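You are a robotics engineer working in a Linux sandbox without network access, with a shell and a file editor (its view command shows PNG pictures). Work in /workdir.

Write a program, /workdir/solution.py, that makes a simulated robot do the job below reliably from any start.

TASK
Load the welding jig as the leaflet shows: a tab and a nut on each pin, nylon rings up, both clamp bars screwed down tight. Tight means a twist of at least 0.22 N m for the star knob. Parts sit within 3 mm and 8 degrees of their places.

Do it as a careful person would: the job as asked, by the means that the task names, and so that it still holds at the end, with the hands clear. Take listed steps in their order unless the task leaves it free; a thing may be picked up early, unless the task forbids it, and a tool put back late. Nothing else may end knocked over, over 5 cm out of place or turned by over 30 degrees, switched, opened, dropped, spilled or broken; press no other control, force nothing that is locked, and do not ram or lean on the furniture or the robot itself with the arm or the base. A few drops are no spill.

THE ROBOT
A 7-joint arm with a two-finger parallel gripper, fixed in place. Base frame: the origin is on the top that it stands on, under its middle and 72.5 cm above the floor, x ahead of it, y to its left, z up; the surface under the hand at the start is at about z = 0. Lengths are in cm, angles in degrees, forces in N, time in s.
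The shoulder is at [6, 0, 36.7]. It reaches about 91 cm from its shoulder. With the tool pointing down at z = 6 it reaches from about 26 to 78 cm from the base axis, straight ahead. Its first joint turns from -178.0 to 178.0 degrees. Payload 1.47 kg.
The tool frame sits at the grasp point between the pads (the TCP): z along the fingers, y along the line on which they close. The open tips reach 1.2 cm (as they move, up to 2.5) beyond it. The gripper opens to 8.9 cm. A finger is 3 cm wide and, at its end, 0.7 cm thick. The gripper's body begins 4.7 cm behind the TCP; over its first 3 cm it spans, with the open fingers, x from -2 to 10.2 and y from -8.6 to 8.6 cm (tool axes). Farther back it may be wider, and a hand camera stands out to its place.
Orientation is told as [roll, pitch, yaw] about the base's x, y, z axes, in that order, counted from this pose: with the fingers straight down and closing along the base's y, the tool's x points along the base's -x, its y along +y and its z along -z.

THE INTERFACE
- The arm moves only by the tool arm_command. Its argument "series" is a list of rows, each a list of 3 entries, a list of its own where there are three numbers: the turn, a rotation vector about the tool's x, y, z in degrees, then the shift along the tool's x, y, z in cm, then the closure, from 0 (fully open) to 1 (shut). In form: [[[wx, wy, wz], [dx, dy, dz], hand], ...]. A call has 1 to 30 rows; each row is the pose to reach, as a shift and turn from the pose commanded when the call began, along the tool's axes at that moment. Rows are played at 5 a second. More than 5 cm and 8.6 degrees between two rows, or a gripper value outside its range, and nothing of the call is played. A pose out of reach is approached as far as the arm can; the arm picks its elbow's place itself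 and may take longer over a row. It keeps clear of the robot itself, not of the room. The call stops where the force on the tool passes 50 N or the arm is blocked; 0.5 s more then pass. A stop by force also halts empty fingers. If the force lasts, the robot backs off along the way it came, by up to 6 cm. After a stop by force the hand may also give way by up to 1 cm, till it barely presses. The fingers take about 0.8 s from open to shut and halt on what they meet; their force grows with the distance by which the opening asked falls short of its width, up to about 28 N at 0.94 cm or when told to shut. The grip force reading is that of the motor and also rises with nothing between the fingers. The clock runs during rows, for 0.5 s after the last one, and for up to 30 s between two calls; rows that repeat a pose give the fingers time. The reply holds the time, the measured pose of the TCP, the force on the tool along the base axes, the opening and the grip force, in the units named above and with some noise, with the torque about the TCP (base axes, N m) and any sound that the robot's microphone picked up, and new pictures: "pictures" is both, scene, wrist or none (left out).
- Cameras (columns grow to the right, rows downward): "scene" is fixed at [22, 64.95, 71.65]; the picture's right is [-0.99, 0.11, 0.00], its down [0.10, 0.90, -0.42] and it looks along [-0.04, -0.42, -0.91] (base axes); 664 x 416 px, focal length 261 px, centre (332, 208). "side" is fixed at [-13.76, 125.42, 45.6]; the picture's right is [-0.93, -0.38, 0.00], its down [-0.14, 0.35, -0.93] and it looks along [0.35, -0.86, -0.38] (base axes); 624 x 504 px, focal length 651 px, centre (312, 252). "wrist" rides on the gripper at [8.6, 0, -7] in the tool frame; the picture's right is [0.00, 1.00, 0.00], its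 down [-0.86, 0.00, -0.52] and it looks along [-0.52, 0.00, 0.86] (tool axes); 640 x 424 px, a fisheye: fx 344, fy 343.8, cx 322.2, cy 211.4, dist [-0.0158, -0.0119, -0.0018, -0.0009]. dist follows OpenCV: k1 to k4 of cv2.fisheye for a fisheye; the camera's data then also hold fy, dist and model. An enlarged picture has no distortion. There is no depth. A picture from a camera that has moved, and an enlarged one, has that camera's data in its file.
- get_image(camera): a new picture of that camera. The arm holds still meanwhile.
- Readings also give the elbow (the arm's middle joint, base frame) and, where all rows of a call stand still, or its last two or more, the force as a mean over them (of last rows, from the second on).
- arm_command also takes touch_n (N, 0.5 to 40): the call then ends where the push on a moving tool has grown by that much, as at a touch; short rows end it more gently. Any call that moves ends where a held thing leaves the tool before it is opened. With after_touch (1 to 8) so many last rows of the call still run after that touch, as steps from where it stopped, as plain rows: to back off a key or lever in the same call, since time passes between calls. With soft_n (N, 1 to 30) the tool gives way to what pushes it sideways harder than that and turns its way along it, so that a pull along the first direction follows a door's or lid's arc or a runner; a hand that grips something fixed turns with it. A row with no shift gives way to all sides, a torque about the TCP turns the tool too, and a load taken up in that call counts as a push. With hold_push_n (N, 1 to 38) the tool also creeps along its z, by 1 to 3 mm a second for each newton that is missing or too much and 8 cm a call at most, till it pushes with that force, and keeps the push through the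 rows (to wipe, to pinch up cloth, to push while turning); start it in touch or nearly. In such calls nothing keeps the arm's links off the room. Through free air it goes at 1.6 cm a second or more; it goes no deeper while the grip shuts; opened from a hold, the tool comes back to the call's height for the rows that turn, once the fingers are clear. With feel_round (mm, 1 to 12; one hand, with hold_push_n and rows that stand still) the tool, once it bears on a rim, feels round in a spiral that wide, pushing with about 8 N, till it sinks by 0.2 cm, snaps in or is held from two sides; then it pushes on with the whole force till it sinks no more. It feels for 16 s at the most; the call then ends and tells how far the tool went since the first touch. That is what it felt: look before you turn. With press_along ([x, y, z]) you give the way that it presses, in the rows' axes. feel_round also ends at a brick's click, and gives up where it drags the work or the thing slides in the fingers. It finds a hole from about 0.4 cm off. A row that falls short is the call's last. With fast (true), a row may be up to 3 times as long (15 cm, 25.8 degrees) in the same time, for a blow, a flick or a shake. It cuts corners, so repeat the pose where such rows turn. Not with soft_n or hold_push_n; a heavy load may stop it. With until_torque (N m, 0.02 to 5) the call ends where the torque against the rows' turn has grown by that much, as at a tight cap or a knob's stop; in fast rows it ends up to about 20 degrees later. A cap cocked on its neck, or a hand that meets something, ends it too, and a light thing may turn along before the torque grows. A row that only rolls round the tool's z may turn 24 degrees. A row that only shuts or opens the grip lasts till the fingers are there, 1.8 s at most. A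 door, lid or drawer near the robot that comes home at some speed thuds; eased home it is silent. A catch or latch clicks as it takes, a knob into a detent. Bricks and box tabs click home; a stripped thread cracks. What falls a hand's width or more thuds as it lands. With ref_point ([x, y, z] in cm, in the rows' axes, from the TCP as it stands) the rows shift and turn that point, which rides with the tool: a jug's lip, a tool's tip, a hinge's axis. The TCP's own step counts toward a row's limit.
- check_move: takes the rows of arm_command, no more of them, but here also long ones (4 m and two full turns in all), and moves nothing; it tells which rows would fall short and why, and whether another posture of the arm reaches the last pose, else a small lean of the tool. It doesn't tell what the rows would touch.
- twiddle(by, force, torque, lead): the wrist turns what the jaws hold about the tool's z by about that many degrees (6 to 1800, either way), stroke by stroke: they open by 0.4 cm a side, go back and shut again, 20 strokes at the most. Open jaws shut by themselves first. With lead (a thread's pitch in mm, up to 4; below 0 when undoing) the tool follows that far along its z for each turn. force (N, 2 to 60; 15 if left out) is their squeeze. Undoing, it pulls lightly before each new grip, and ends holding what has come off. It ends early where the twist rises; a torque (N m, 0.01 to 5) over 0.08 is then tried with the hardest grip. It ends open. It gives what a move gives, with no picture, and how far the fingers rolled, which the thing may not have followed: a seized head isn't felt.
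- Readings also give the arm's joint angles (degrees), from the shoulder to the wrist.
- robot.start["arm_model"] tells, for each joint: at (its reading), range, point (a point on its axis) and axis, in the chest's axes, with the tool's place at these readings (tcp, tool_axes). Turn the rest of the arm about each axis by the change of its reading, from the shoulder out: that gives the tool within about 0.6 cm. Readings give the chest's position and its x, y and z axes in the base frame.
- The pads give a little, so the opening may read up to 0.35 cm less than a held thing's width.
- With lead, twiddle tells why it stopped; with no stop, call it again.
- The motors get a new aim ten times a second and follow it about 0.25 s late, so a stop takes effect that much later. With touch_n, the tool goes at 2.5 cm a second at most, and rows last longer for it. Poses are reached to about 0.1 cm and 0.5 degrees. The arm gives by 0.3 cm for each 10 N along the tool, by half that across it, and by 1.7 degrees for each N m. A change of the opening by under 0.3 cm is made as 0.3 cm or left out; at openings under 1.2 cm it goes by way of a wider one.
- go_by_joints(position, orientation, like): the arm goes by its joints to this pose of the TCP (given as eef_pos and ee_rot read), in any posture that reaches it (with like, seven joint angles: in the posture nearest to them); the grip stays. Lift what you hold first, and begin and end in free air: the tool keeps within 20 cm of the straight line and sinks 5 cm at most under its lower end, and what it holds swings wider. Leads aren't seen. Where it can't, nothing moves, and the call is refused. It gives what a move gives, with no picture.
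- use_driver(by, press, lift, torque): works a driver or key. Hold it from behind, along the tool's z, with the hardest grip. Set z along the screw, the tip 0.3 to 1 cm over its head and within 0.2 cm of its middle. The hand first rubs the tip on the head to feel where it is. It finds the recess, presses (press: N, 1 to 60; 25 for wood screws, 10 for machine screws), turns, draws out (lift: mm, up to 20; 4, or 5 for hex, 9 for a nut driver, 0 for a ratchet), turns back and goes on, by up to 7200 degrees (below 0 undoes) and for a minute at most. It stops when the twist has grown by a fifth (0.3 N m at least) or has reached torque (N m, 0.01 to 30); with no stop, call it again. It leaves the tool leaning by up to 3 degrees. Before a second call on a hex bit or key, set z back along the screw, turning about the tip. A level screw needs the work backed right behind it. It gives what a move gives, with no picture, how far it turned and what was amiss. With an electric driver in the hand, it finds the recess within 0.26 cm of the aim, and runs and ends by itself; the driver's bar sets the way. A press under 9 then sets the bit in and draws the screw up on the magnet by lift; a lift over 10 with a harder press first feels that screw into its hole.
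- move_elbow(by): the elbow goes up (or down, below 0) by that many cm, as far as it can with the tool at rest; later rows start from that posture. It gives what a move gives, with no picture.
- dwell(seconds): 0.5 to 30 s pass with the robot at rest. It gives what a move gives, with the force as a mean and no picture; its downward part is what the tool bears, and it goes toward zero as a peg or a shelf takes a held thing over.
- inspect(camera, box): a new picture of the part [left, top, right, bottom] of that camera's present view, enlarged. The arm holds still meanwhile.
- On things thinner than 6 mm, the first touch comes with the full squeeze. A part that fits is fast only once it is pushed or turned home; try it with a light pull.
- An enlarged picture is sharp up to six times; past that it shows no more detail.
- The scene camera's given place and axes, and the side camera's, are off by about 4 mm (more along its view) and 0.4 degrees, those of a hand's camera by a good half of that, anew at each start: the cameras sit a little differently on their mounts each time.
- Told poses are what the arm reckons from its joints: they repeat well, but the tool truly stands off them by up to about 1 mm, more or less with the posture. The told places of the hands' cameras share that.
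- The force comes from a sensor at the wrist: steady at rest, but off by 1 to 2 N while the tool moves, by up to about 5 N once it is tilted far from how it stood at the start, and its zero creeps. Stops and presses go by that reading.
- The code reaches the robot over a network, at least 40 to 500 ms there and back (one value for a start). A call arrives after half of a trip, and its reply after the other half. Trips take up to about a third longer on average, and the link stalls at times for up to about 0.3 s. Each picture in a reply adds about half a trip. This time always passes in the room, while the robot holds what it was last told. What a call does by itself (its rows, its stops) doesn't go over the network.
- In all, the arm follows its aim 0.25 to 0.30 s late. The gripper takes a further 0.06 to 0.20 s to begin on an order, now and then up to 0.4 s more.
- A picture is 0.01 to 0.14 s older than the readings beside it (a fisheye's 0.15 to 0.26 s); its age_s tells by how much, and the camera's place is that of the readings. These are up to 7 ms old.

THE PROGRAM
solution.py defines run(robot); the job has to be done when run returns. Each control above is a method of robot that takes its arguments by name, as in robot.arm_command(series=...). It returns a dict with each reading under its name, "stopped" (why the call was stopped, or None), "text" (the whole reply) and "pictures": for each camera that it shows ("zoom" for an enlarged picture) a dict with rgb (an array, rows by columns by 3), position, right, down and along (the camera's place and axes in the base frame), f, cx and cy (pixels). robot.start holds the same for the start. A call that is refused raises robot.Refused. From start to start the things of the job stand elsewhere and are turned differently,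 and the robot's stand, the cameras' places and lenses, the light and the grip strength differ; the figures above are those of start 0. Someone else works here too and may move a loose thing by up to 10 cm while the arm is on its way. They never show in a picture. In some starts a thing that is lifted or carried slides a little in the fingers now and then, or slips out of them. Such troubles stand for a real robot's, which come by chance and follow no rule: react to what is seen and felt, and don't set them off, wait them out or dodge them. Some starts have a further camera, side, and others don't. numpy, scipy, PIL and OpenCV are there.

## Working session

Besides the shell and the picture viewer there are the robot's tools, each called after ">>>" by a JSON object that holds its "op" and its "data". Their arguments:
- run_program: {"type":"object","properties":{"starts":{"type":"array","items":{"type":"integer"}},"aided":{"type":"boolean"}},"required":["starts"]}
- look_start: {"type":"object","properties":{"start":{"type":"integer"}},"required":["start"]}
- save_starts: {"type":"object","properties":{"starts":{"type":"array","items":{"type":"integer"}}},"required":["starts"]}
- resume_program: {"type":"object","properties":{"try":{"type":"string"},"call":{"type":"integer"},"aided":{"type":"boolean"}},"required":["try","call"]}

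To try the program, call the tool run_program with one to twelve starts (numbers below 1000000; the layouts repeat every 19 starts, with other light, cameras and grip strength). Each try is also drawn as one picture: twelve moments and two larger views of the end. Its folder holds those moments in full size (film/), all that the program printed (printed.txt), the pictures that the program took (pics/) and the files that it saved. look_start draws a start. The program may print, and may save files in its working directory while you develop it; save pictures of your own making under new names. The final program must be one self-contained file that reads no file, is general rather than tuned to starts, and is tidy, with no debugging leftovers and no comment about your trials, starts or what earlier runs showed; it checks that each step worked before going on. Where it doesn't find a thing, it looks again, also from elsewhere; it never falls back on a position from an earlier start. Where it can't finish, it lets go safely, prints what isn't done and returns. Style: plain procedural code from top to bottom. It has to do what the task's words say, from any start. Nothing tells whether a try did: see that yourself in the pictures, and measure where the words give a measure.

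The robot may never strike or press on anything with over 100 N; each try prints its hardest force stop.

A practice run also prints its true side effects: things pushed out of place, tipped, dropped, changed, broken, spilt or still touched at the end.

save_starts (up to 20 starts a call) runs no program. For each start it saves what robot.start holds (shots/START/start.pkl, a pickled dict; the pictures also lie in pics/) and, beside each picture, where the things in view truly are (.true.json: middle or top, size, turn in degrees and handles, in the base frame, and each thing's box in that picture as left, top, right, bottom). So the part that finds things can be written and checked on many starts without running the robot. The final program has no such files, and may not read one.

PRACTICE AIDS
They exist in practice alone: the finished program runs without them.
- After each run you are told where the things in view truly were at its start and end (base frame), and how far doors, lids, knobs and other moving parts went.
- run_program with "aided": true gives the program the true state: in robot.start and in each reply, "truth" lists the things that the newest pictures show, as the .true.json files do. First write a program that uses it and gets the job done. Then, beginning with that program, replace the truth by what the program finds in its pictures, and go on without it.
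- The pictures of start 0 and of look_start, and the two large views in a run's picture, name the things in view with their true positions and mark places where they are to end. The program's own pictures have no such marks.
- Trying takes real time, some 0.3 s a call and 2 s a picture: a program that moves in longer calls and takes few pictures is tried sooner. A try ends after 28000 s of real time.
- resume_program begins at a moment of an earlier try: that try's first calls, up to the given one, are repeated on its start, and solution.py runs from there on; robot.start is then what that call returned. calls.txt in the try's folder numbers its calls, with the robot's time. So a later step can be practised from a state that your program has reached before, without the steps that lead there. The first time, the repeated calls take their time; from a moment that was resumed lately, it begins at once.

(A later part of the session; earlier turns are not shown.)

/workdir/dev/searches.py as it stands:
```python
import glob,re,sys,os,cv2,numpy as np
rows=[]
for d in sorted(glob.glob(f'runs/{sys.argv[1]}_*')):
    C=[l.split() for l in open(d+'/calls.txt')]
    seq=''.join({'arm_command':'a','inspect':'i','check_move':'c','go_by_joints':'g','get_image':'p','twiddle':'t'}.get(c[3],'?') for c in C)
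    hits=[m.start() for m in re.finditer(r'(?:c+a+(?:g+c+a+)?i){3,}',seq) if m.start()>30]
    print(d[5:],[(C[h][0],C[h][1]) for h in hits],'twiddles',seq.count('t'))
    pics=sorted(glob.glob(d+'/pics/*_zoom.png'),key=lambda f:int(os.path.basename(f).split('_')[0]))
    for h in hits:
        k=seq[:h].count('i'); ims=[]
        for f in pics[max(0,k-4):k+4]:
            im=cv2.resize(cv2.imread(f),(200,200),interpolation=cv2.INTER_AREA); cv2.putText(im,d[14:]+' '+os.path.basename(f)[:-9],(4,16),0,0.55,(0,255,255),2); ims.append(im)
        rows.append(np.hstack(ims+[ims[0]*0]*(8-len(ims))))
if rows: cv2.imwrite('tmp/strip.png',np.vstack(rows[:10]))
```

```bash
cd /workdir && cmp solution.py tmp/final_035.py && echo same && wc -l solution.py && ls && python3 dev/searches.py 036 | tail -30
```

```text
same
1821 solution.py
dev
lst.py
pics
runs
sheet.py
shots
solution.py
src
start0
tmp
036_start107 [] twiddles 8
036_start78 [] twiddles 8
036_start79 [('99', '154.4')] twiddles 8
036_start80 [] twiddles 8
036_start81 [] twiddles 8
036_start82 [('120', '250.7'), ('205', '440.2'), ('290', '723.2')] twiddles 9
036_start83 [] twiddles 8
036_start85 [('182', '311.4')] twiddles 8
036_start90 [('144', '232.4'), ('311', '540.6')] twiddles 8
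036_start93 [] twiddles 8
```

```bash
cd /workdir && cat dev/searches.py; ls -d */036* 2>/dev/null | head -20
```

```text
import glob,re,sys,os,cv2,numpy as np
rows=[]
for d in sorted(glob.glob(f'runs/{sys.argv[1]}_*')):
    C=[l.split() for l in open(d+'/calls.txt')]
    seq=''.join({'arm_command':'a','inspect':'i','check_move':'c','go_by_joints':'g','get_image':'p','twiddle':'t'}.get(c[3],'?') for c in C)
    hits=[m.start() for m in re.finditer(r'(?:c+a+(?:g+c+a+)?i){3,}',seq) if m.start()>30]
    print(d[5:],[(C[h][0],C[h][1]) for h in hits],'twiddles',seq.count('t'))
    pics=sorted(glob.glob(d+'/pics/*_zoom.png'),key=lambda f:int(os.path.basename(f).split('_')[0]))
    for h in hits:
        k=seq[:h].count('i'); ims=[]
        for f in pics[max(0,k-4):k+4]:
            im=cv2.resize(cv2.imread(f),(200,200),interpolation=cv2.INTER_AREA); cv2.putText(im,d[14:]+' '+os.path.basename(f)[:-9],(4,16),0,0.55,(0,255,255),2); ims.append(im)
        rows.append(np.hstack(ims+[ims[0]*0]*(8-len(ims))))
if rows: cv2.imwrite('tmp/strip.png',np.vstack(rows[:10]))
runs/036_start107
runs/036_start78
runs/036_start79
runs/036_start80
runs/036_start81
runs/036_start82
runs/036_start83
runs/036_start85
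runs/036_start90
runs/036_start93
```

View /workdir/tmp/strip.png

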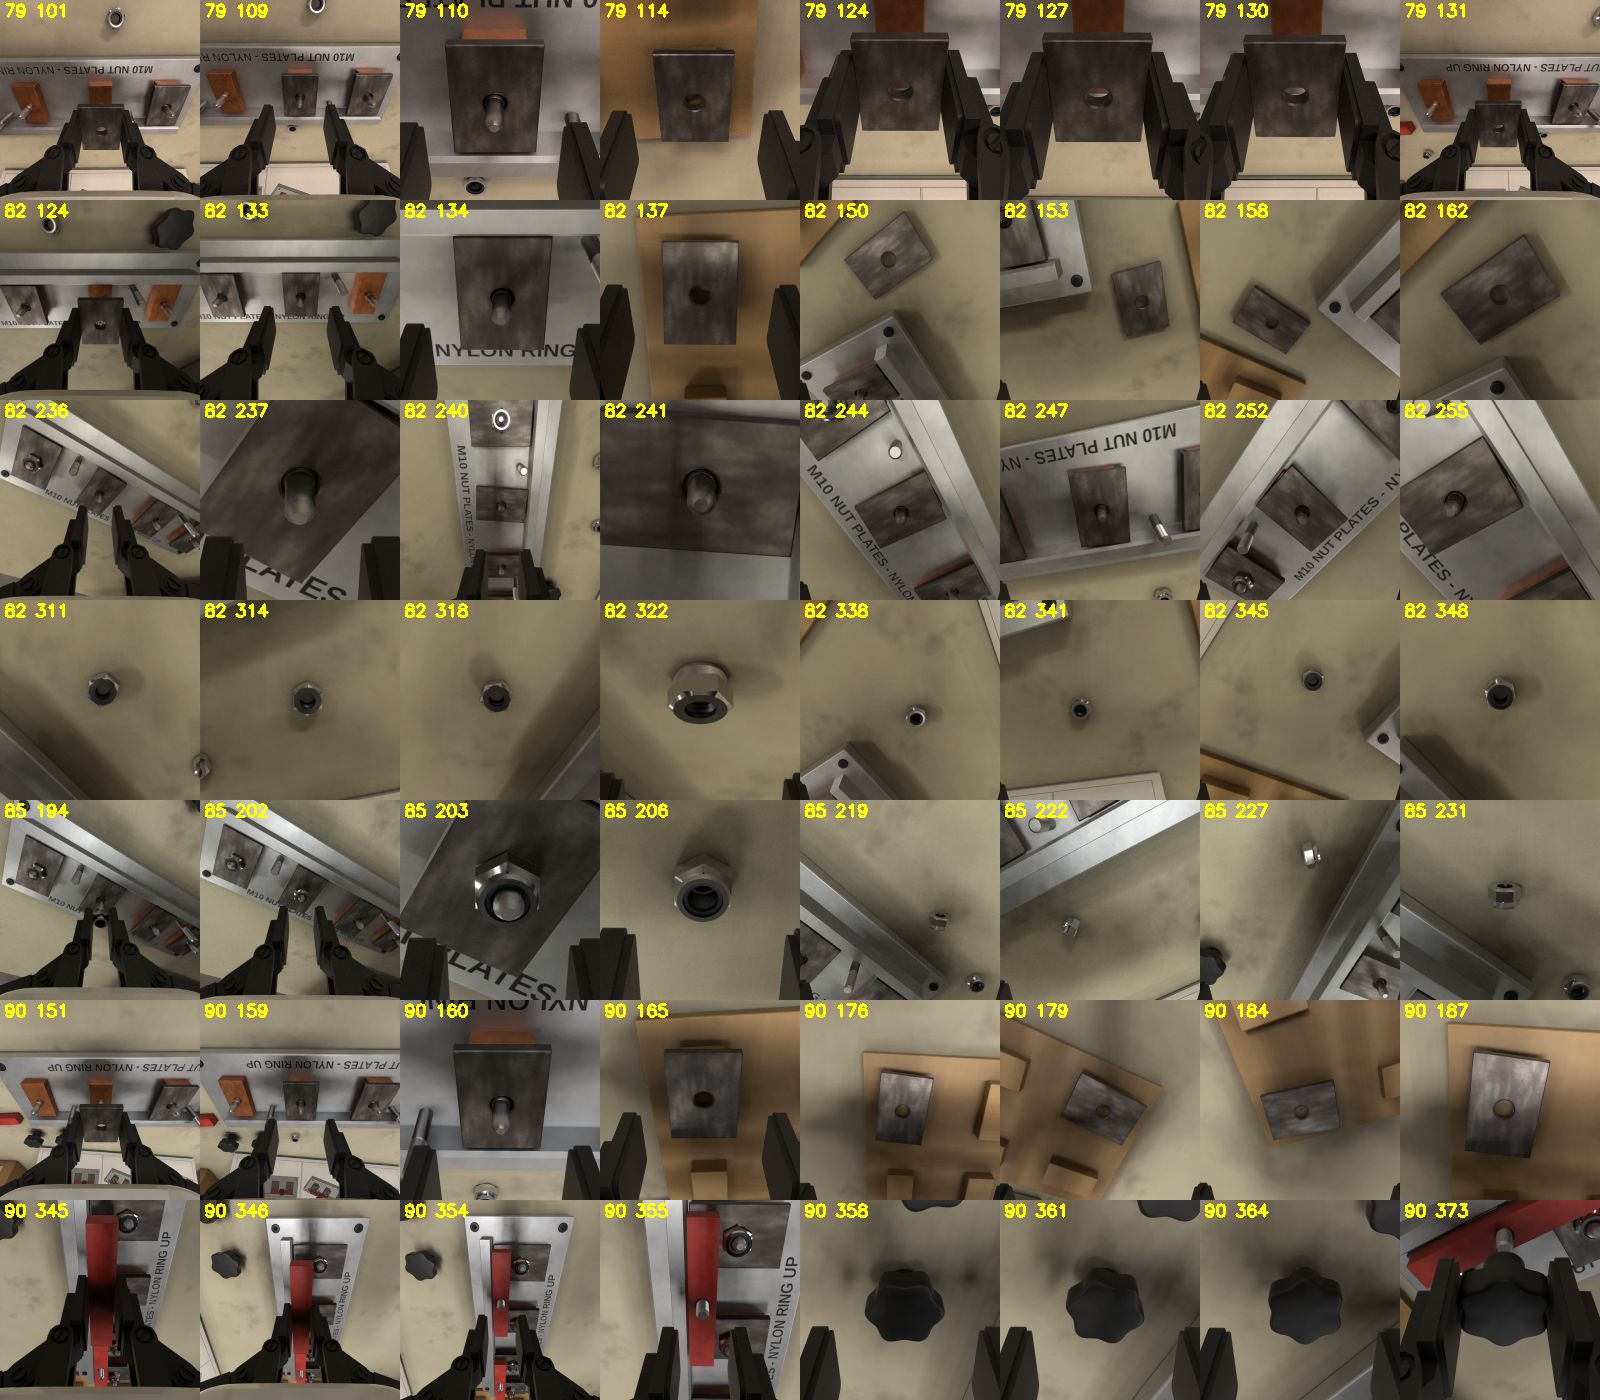

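```bash
cd /workdir && for d in runs/035_* runs/036_*; do echo "== $d"; ls $d | tr '\n' ' '; echo; cat $d/printed.txt | head -20; done; head -5 runs/036_start82/calls.txt
```

```text
== runs/035_start77
calls.txt film film.png pics printed.txt solution.py 
The jig is loaded and both knobs are tight.
== runs/035_start84
calls.txt film film.png pics printed.txt solution.py 
The jig is loaded and both knobs are tight.
== runs/035_start86
calls.txt film film.png pics printed.txt solution.py 
The jig is loaded and both knobs are tight.
== runs/035_start87
calls.txt film film.png pics printed.txt solution.py 
The jig is loaded and both knobs are tight.
== runs/035_start88
calls.txt film film.png pics printed.txt solution.py 
The jig is loaded and both knobs are tight.
== runs/035_start89
calls.txt film film.png pics printed.txt solution.py 
The jig is loaded and both knobs are tight.
== runs/035_start91
calls.txt film film.png pics printed.txt solution.py 
The jig is loaded and both knobs are tight.
== runs/035_start92
calls.txt film film.png pics printed.txt solution.py 
The jig is loaded and both knobs are tight.
== runs/035_start94
calls.txt film film.png pics printed.txt solution.py 
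The jig is loaded and both knobs are tight.
== runs/035_start95
calls.txt film film.png pics printed.txt solution.py 
The jig is loaded and both knobs are tight.
== runs/036_start107
calls.txt film film.png pics printed.txt solution.py 
The jig is loaded and both knobs are tight.
== runs/036_start78
calls.txt film film.png pics printed.txt solution.py 
The jig is loaded and both knobs are tight.
== runs/036_start79
calls.txt film film.png pics printed.txt solution.py 
The jig is loaded and both knobs are tight.
== runs/036_start80
calls.txt film film.png pics printed.txt solution.py 
The jig is loaded and both knobs are tight.
== runs/036_start81
calls.txt film film.png pics printed.txt solution.py 
The jig is loaded and both knobs are tight.
== runs/036_start82
calls.txt film film.png pics printed.txt solution.py 
The jig is loaded and both knobs are tight.
== runs/036_start83
calls.txt film film.png pics printed.txt solution.py 
The jig is loaded and both knobs are tight.
== runs/036_start85
calls.txt film film.png pics printed.txt solution.py 
The jig is loaded and both knobs are tight.
== runs/036_start90
calls.txt film film.png pics printed.txt solution.py 
The jig is loaded and both knobs are tight.
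== runs/036_start93
calls.txt film film.png pics printed.txt solution.py 
The jig is loaded and both knobs are tight.
1 0.5 s check_move
2 6.8 s arm_command
3 9.4 s arm_command
4 9.9 s inspect
5 11.8 s check_move
```

```bash
cd /workdir && python3 - <<'E'
import glob,os,cv2,numpy as np
for s,lo,hi in (('82',160,470),('85',150,330)):
    fs=sorted(glob.glob(f'runs/036_start{s}/pics/*_zoom.png'),key=lambda f:int(os.path.basename(f).split('_')[0]))
    fs=[f for f in fs if lo<=int(os.path.basename(f).split('_')[0])<=hi]
    ims=[]
    for f in fs:
        im=cv2.resize(cv2.imread(f),(180,180),interpolation=cv2.INTER_AREA); cv2.putText(im,os.path.basename(f)[:-9],(4,16),0,0.55,(0,255,255),2); ims.append(im)
    n=10
    ims+= [ims[0]*0]*(-len(ims)%n)
    cv2.imwrite(f'tmp/seq{s}.png',np.vstack([np.hstack(ims[i:i+n]) for i in range(0,len(ims),n)]))
    print(s,len(fs))
E
ls runs/036_start82/film; tail -3 runs/036_start82/calls.txt
```

```text
82 71
85 31
00_0s.png
01_40s.png
02_82s.png
03_153s.png
04_222s.png
05_328s.png
06_458s.png
07_649s.png
08_857s.png
09_1079s.png
10_1303s.png
11_1512s.png
512 1505.8 s inspect
513 1506.7 s inspect
514 1511.3 s arm_command
```

View /workdir/tmp/seq82.png

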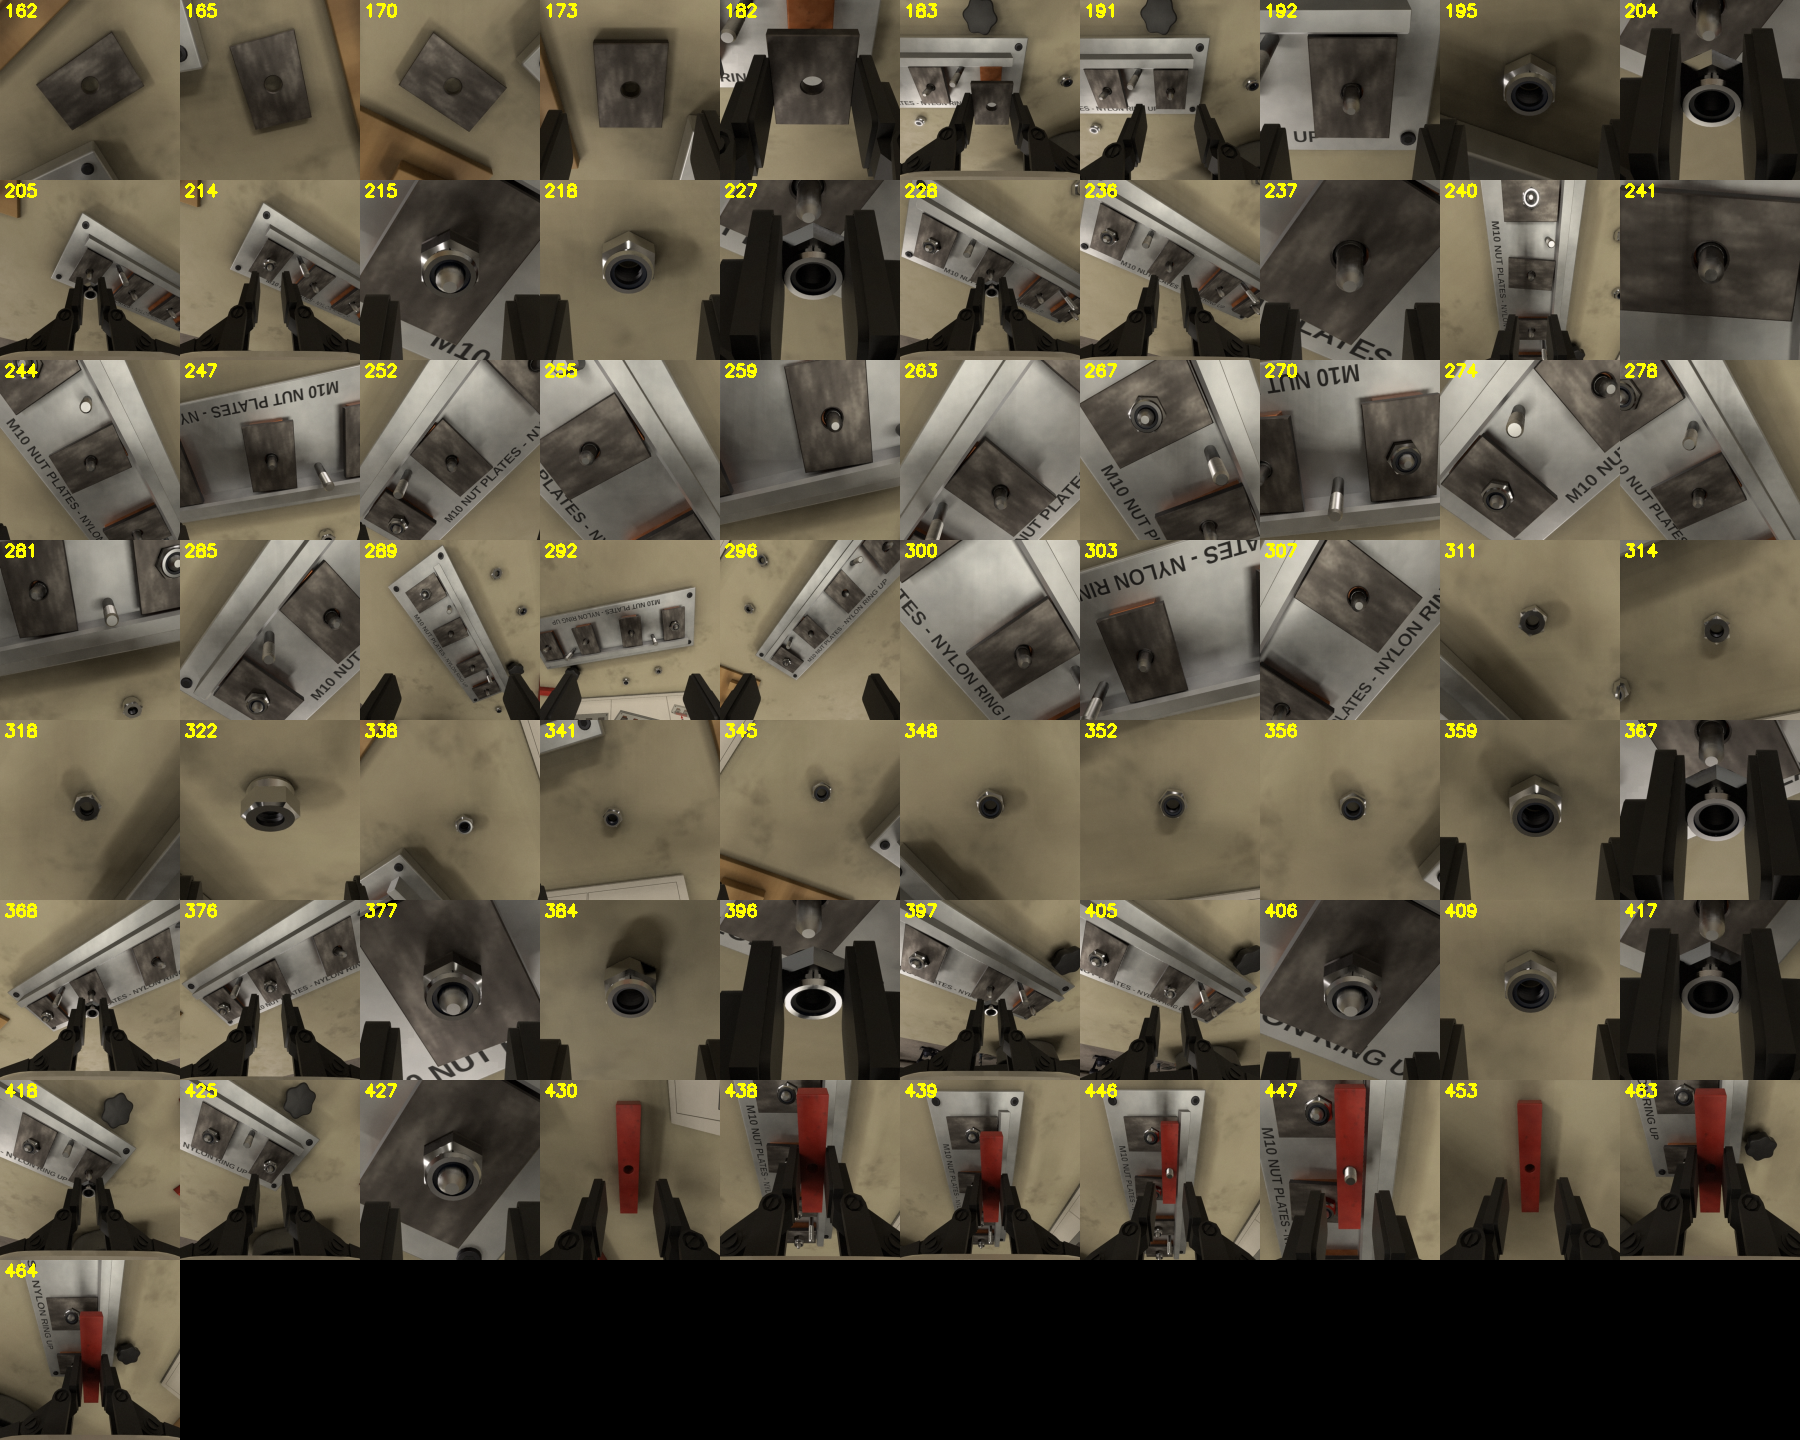

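View /workdir/tmp/seq85.png

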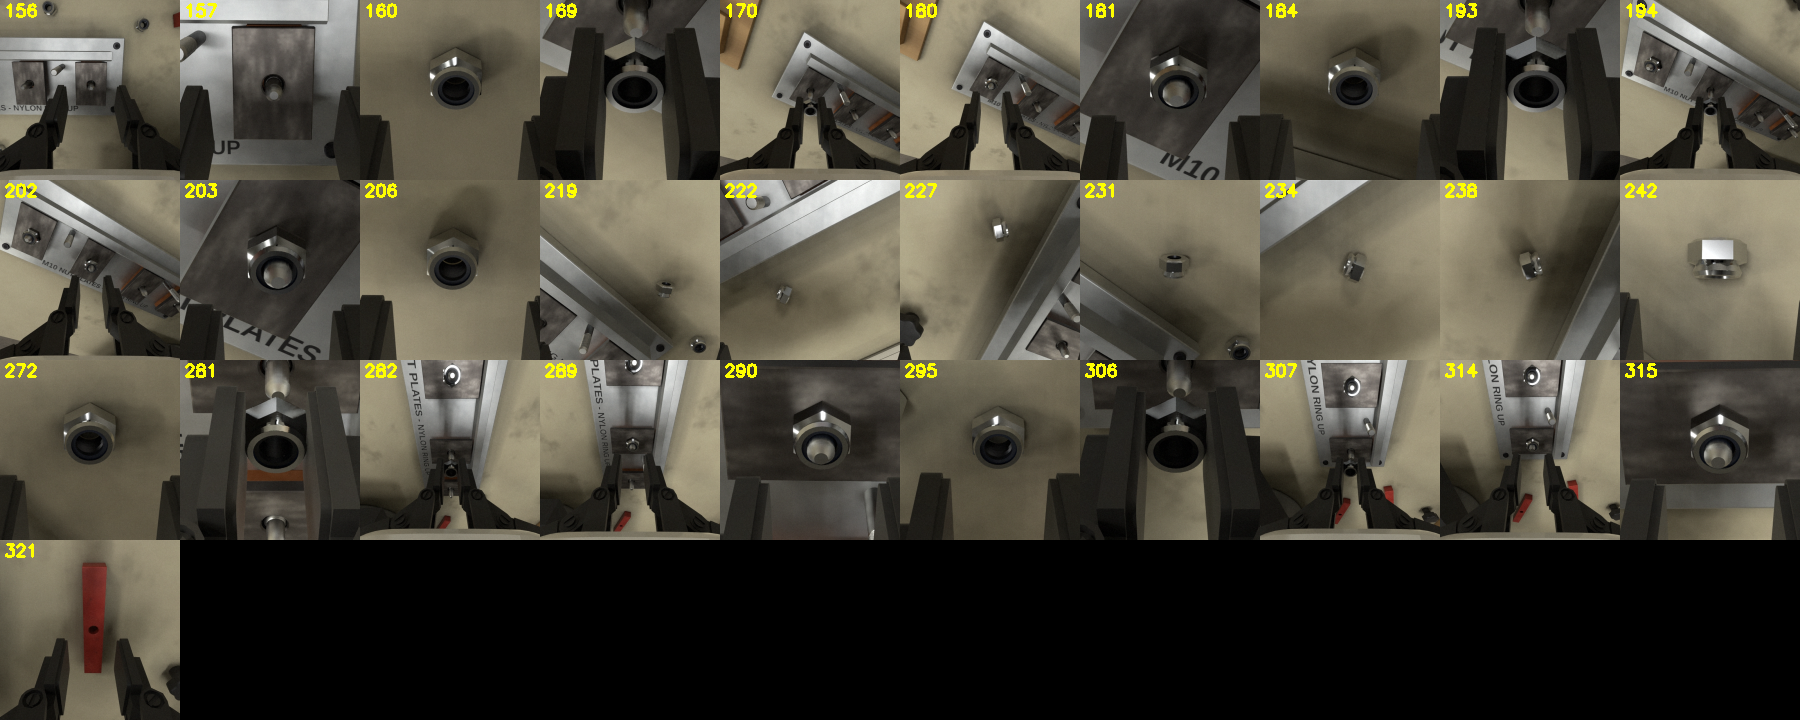

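View /workdir/runs/036_start82/film.png

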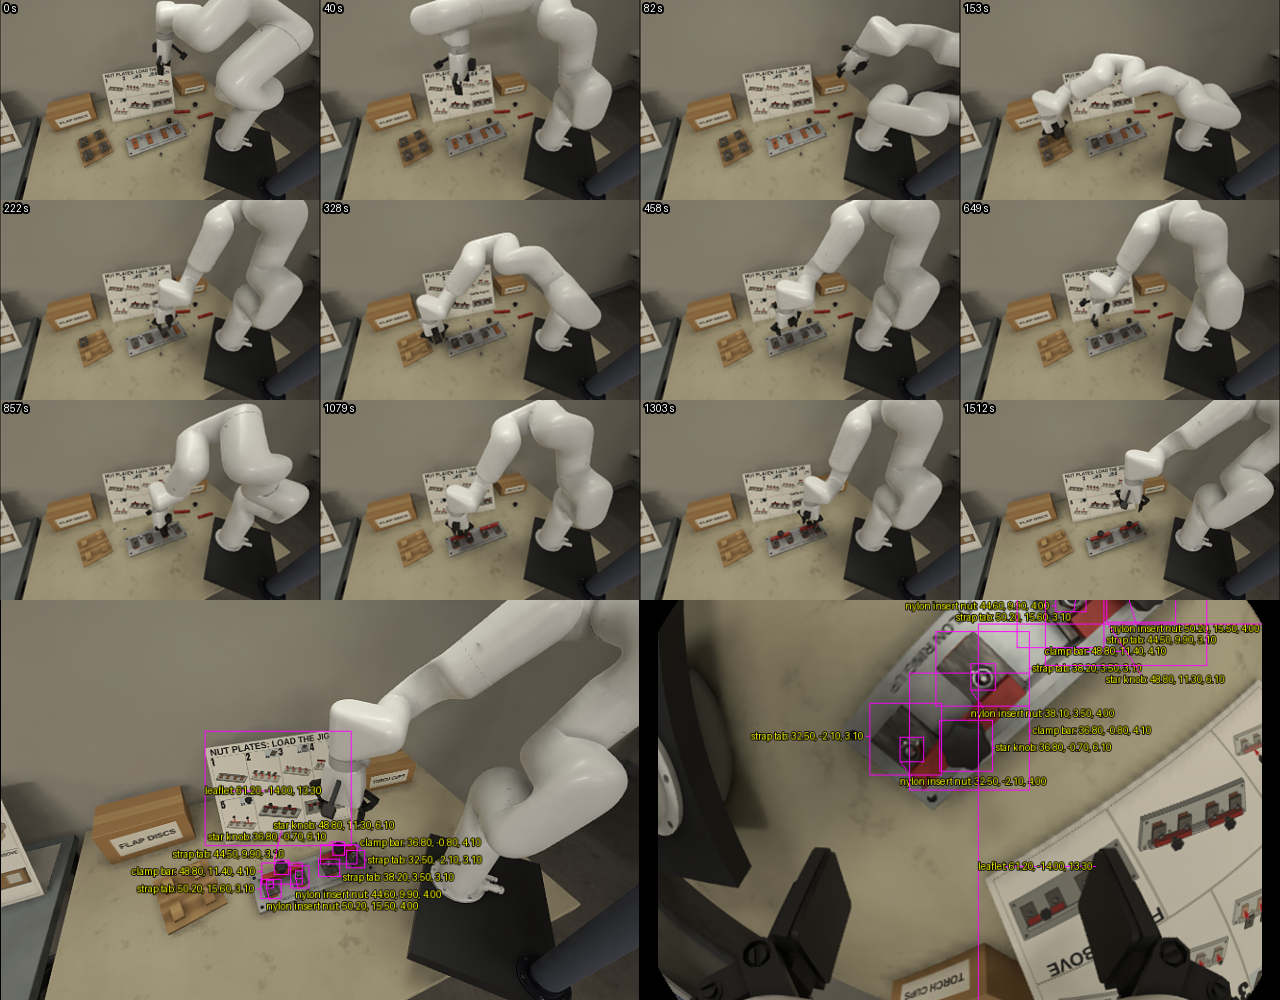

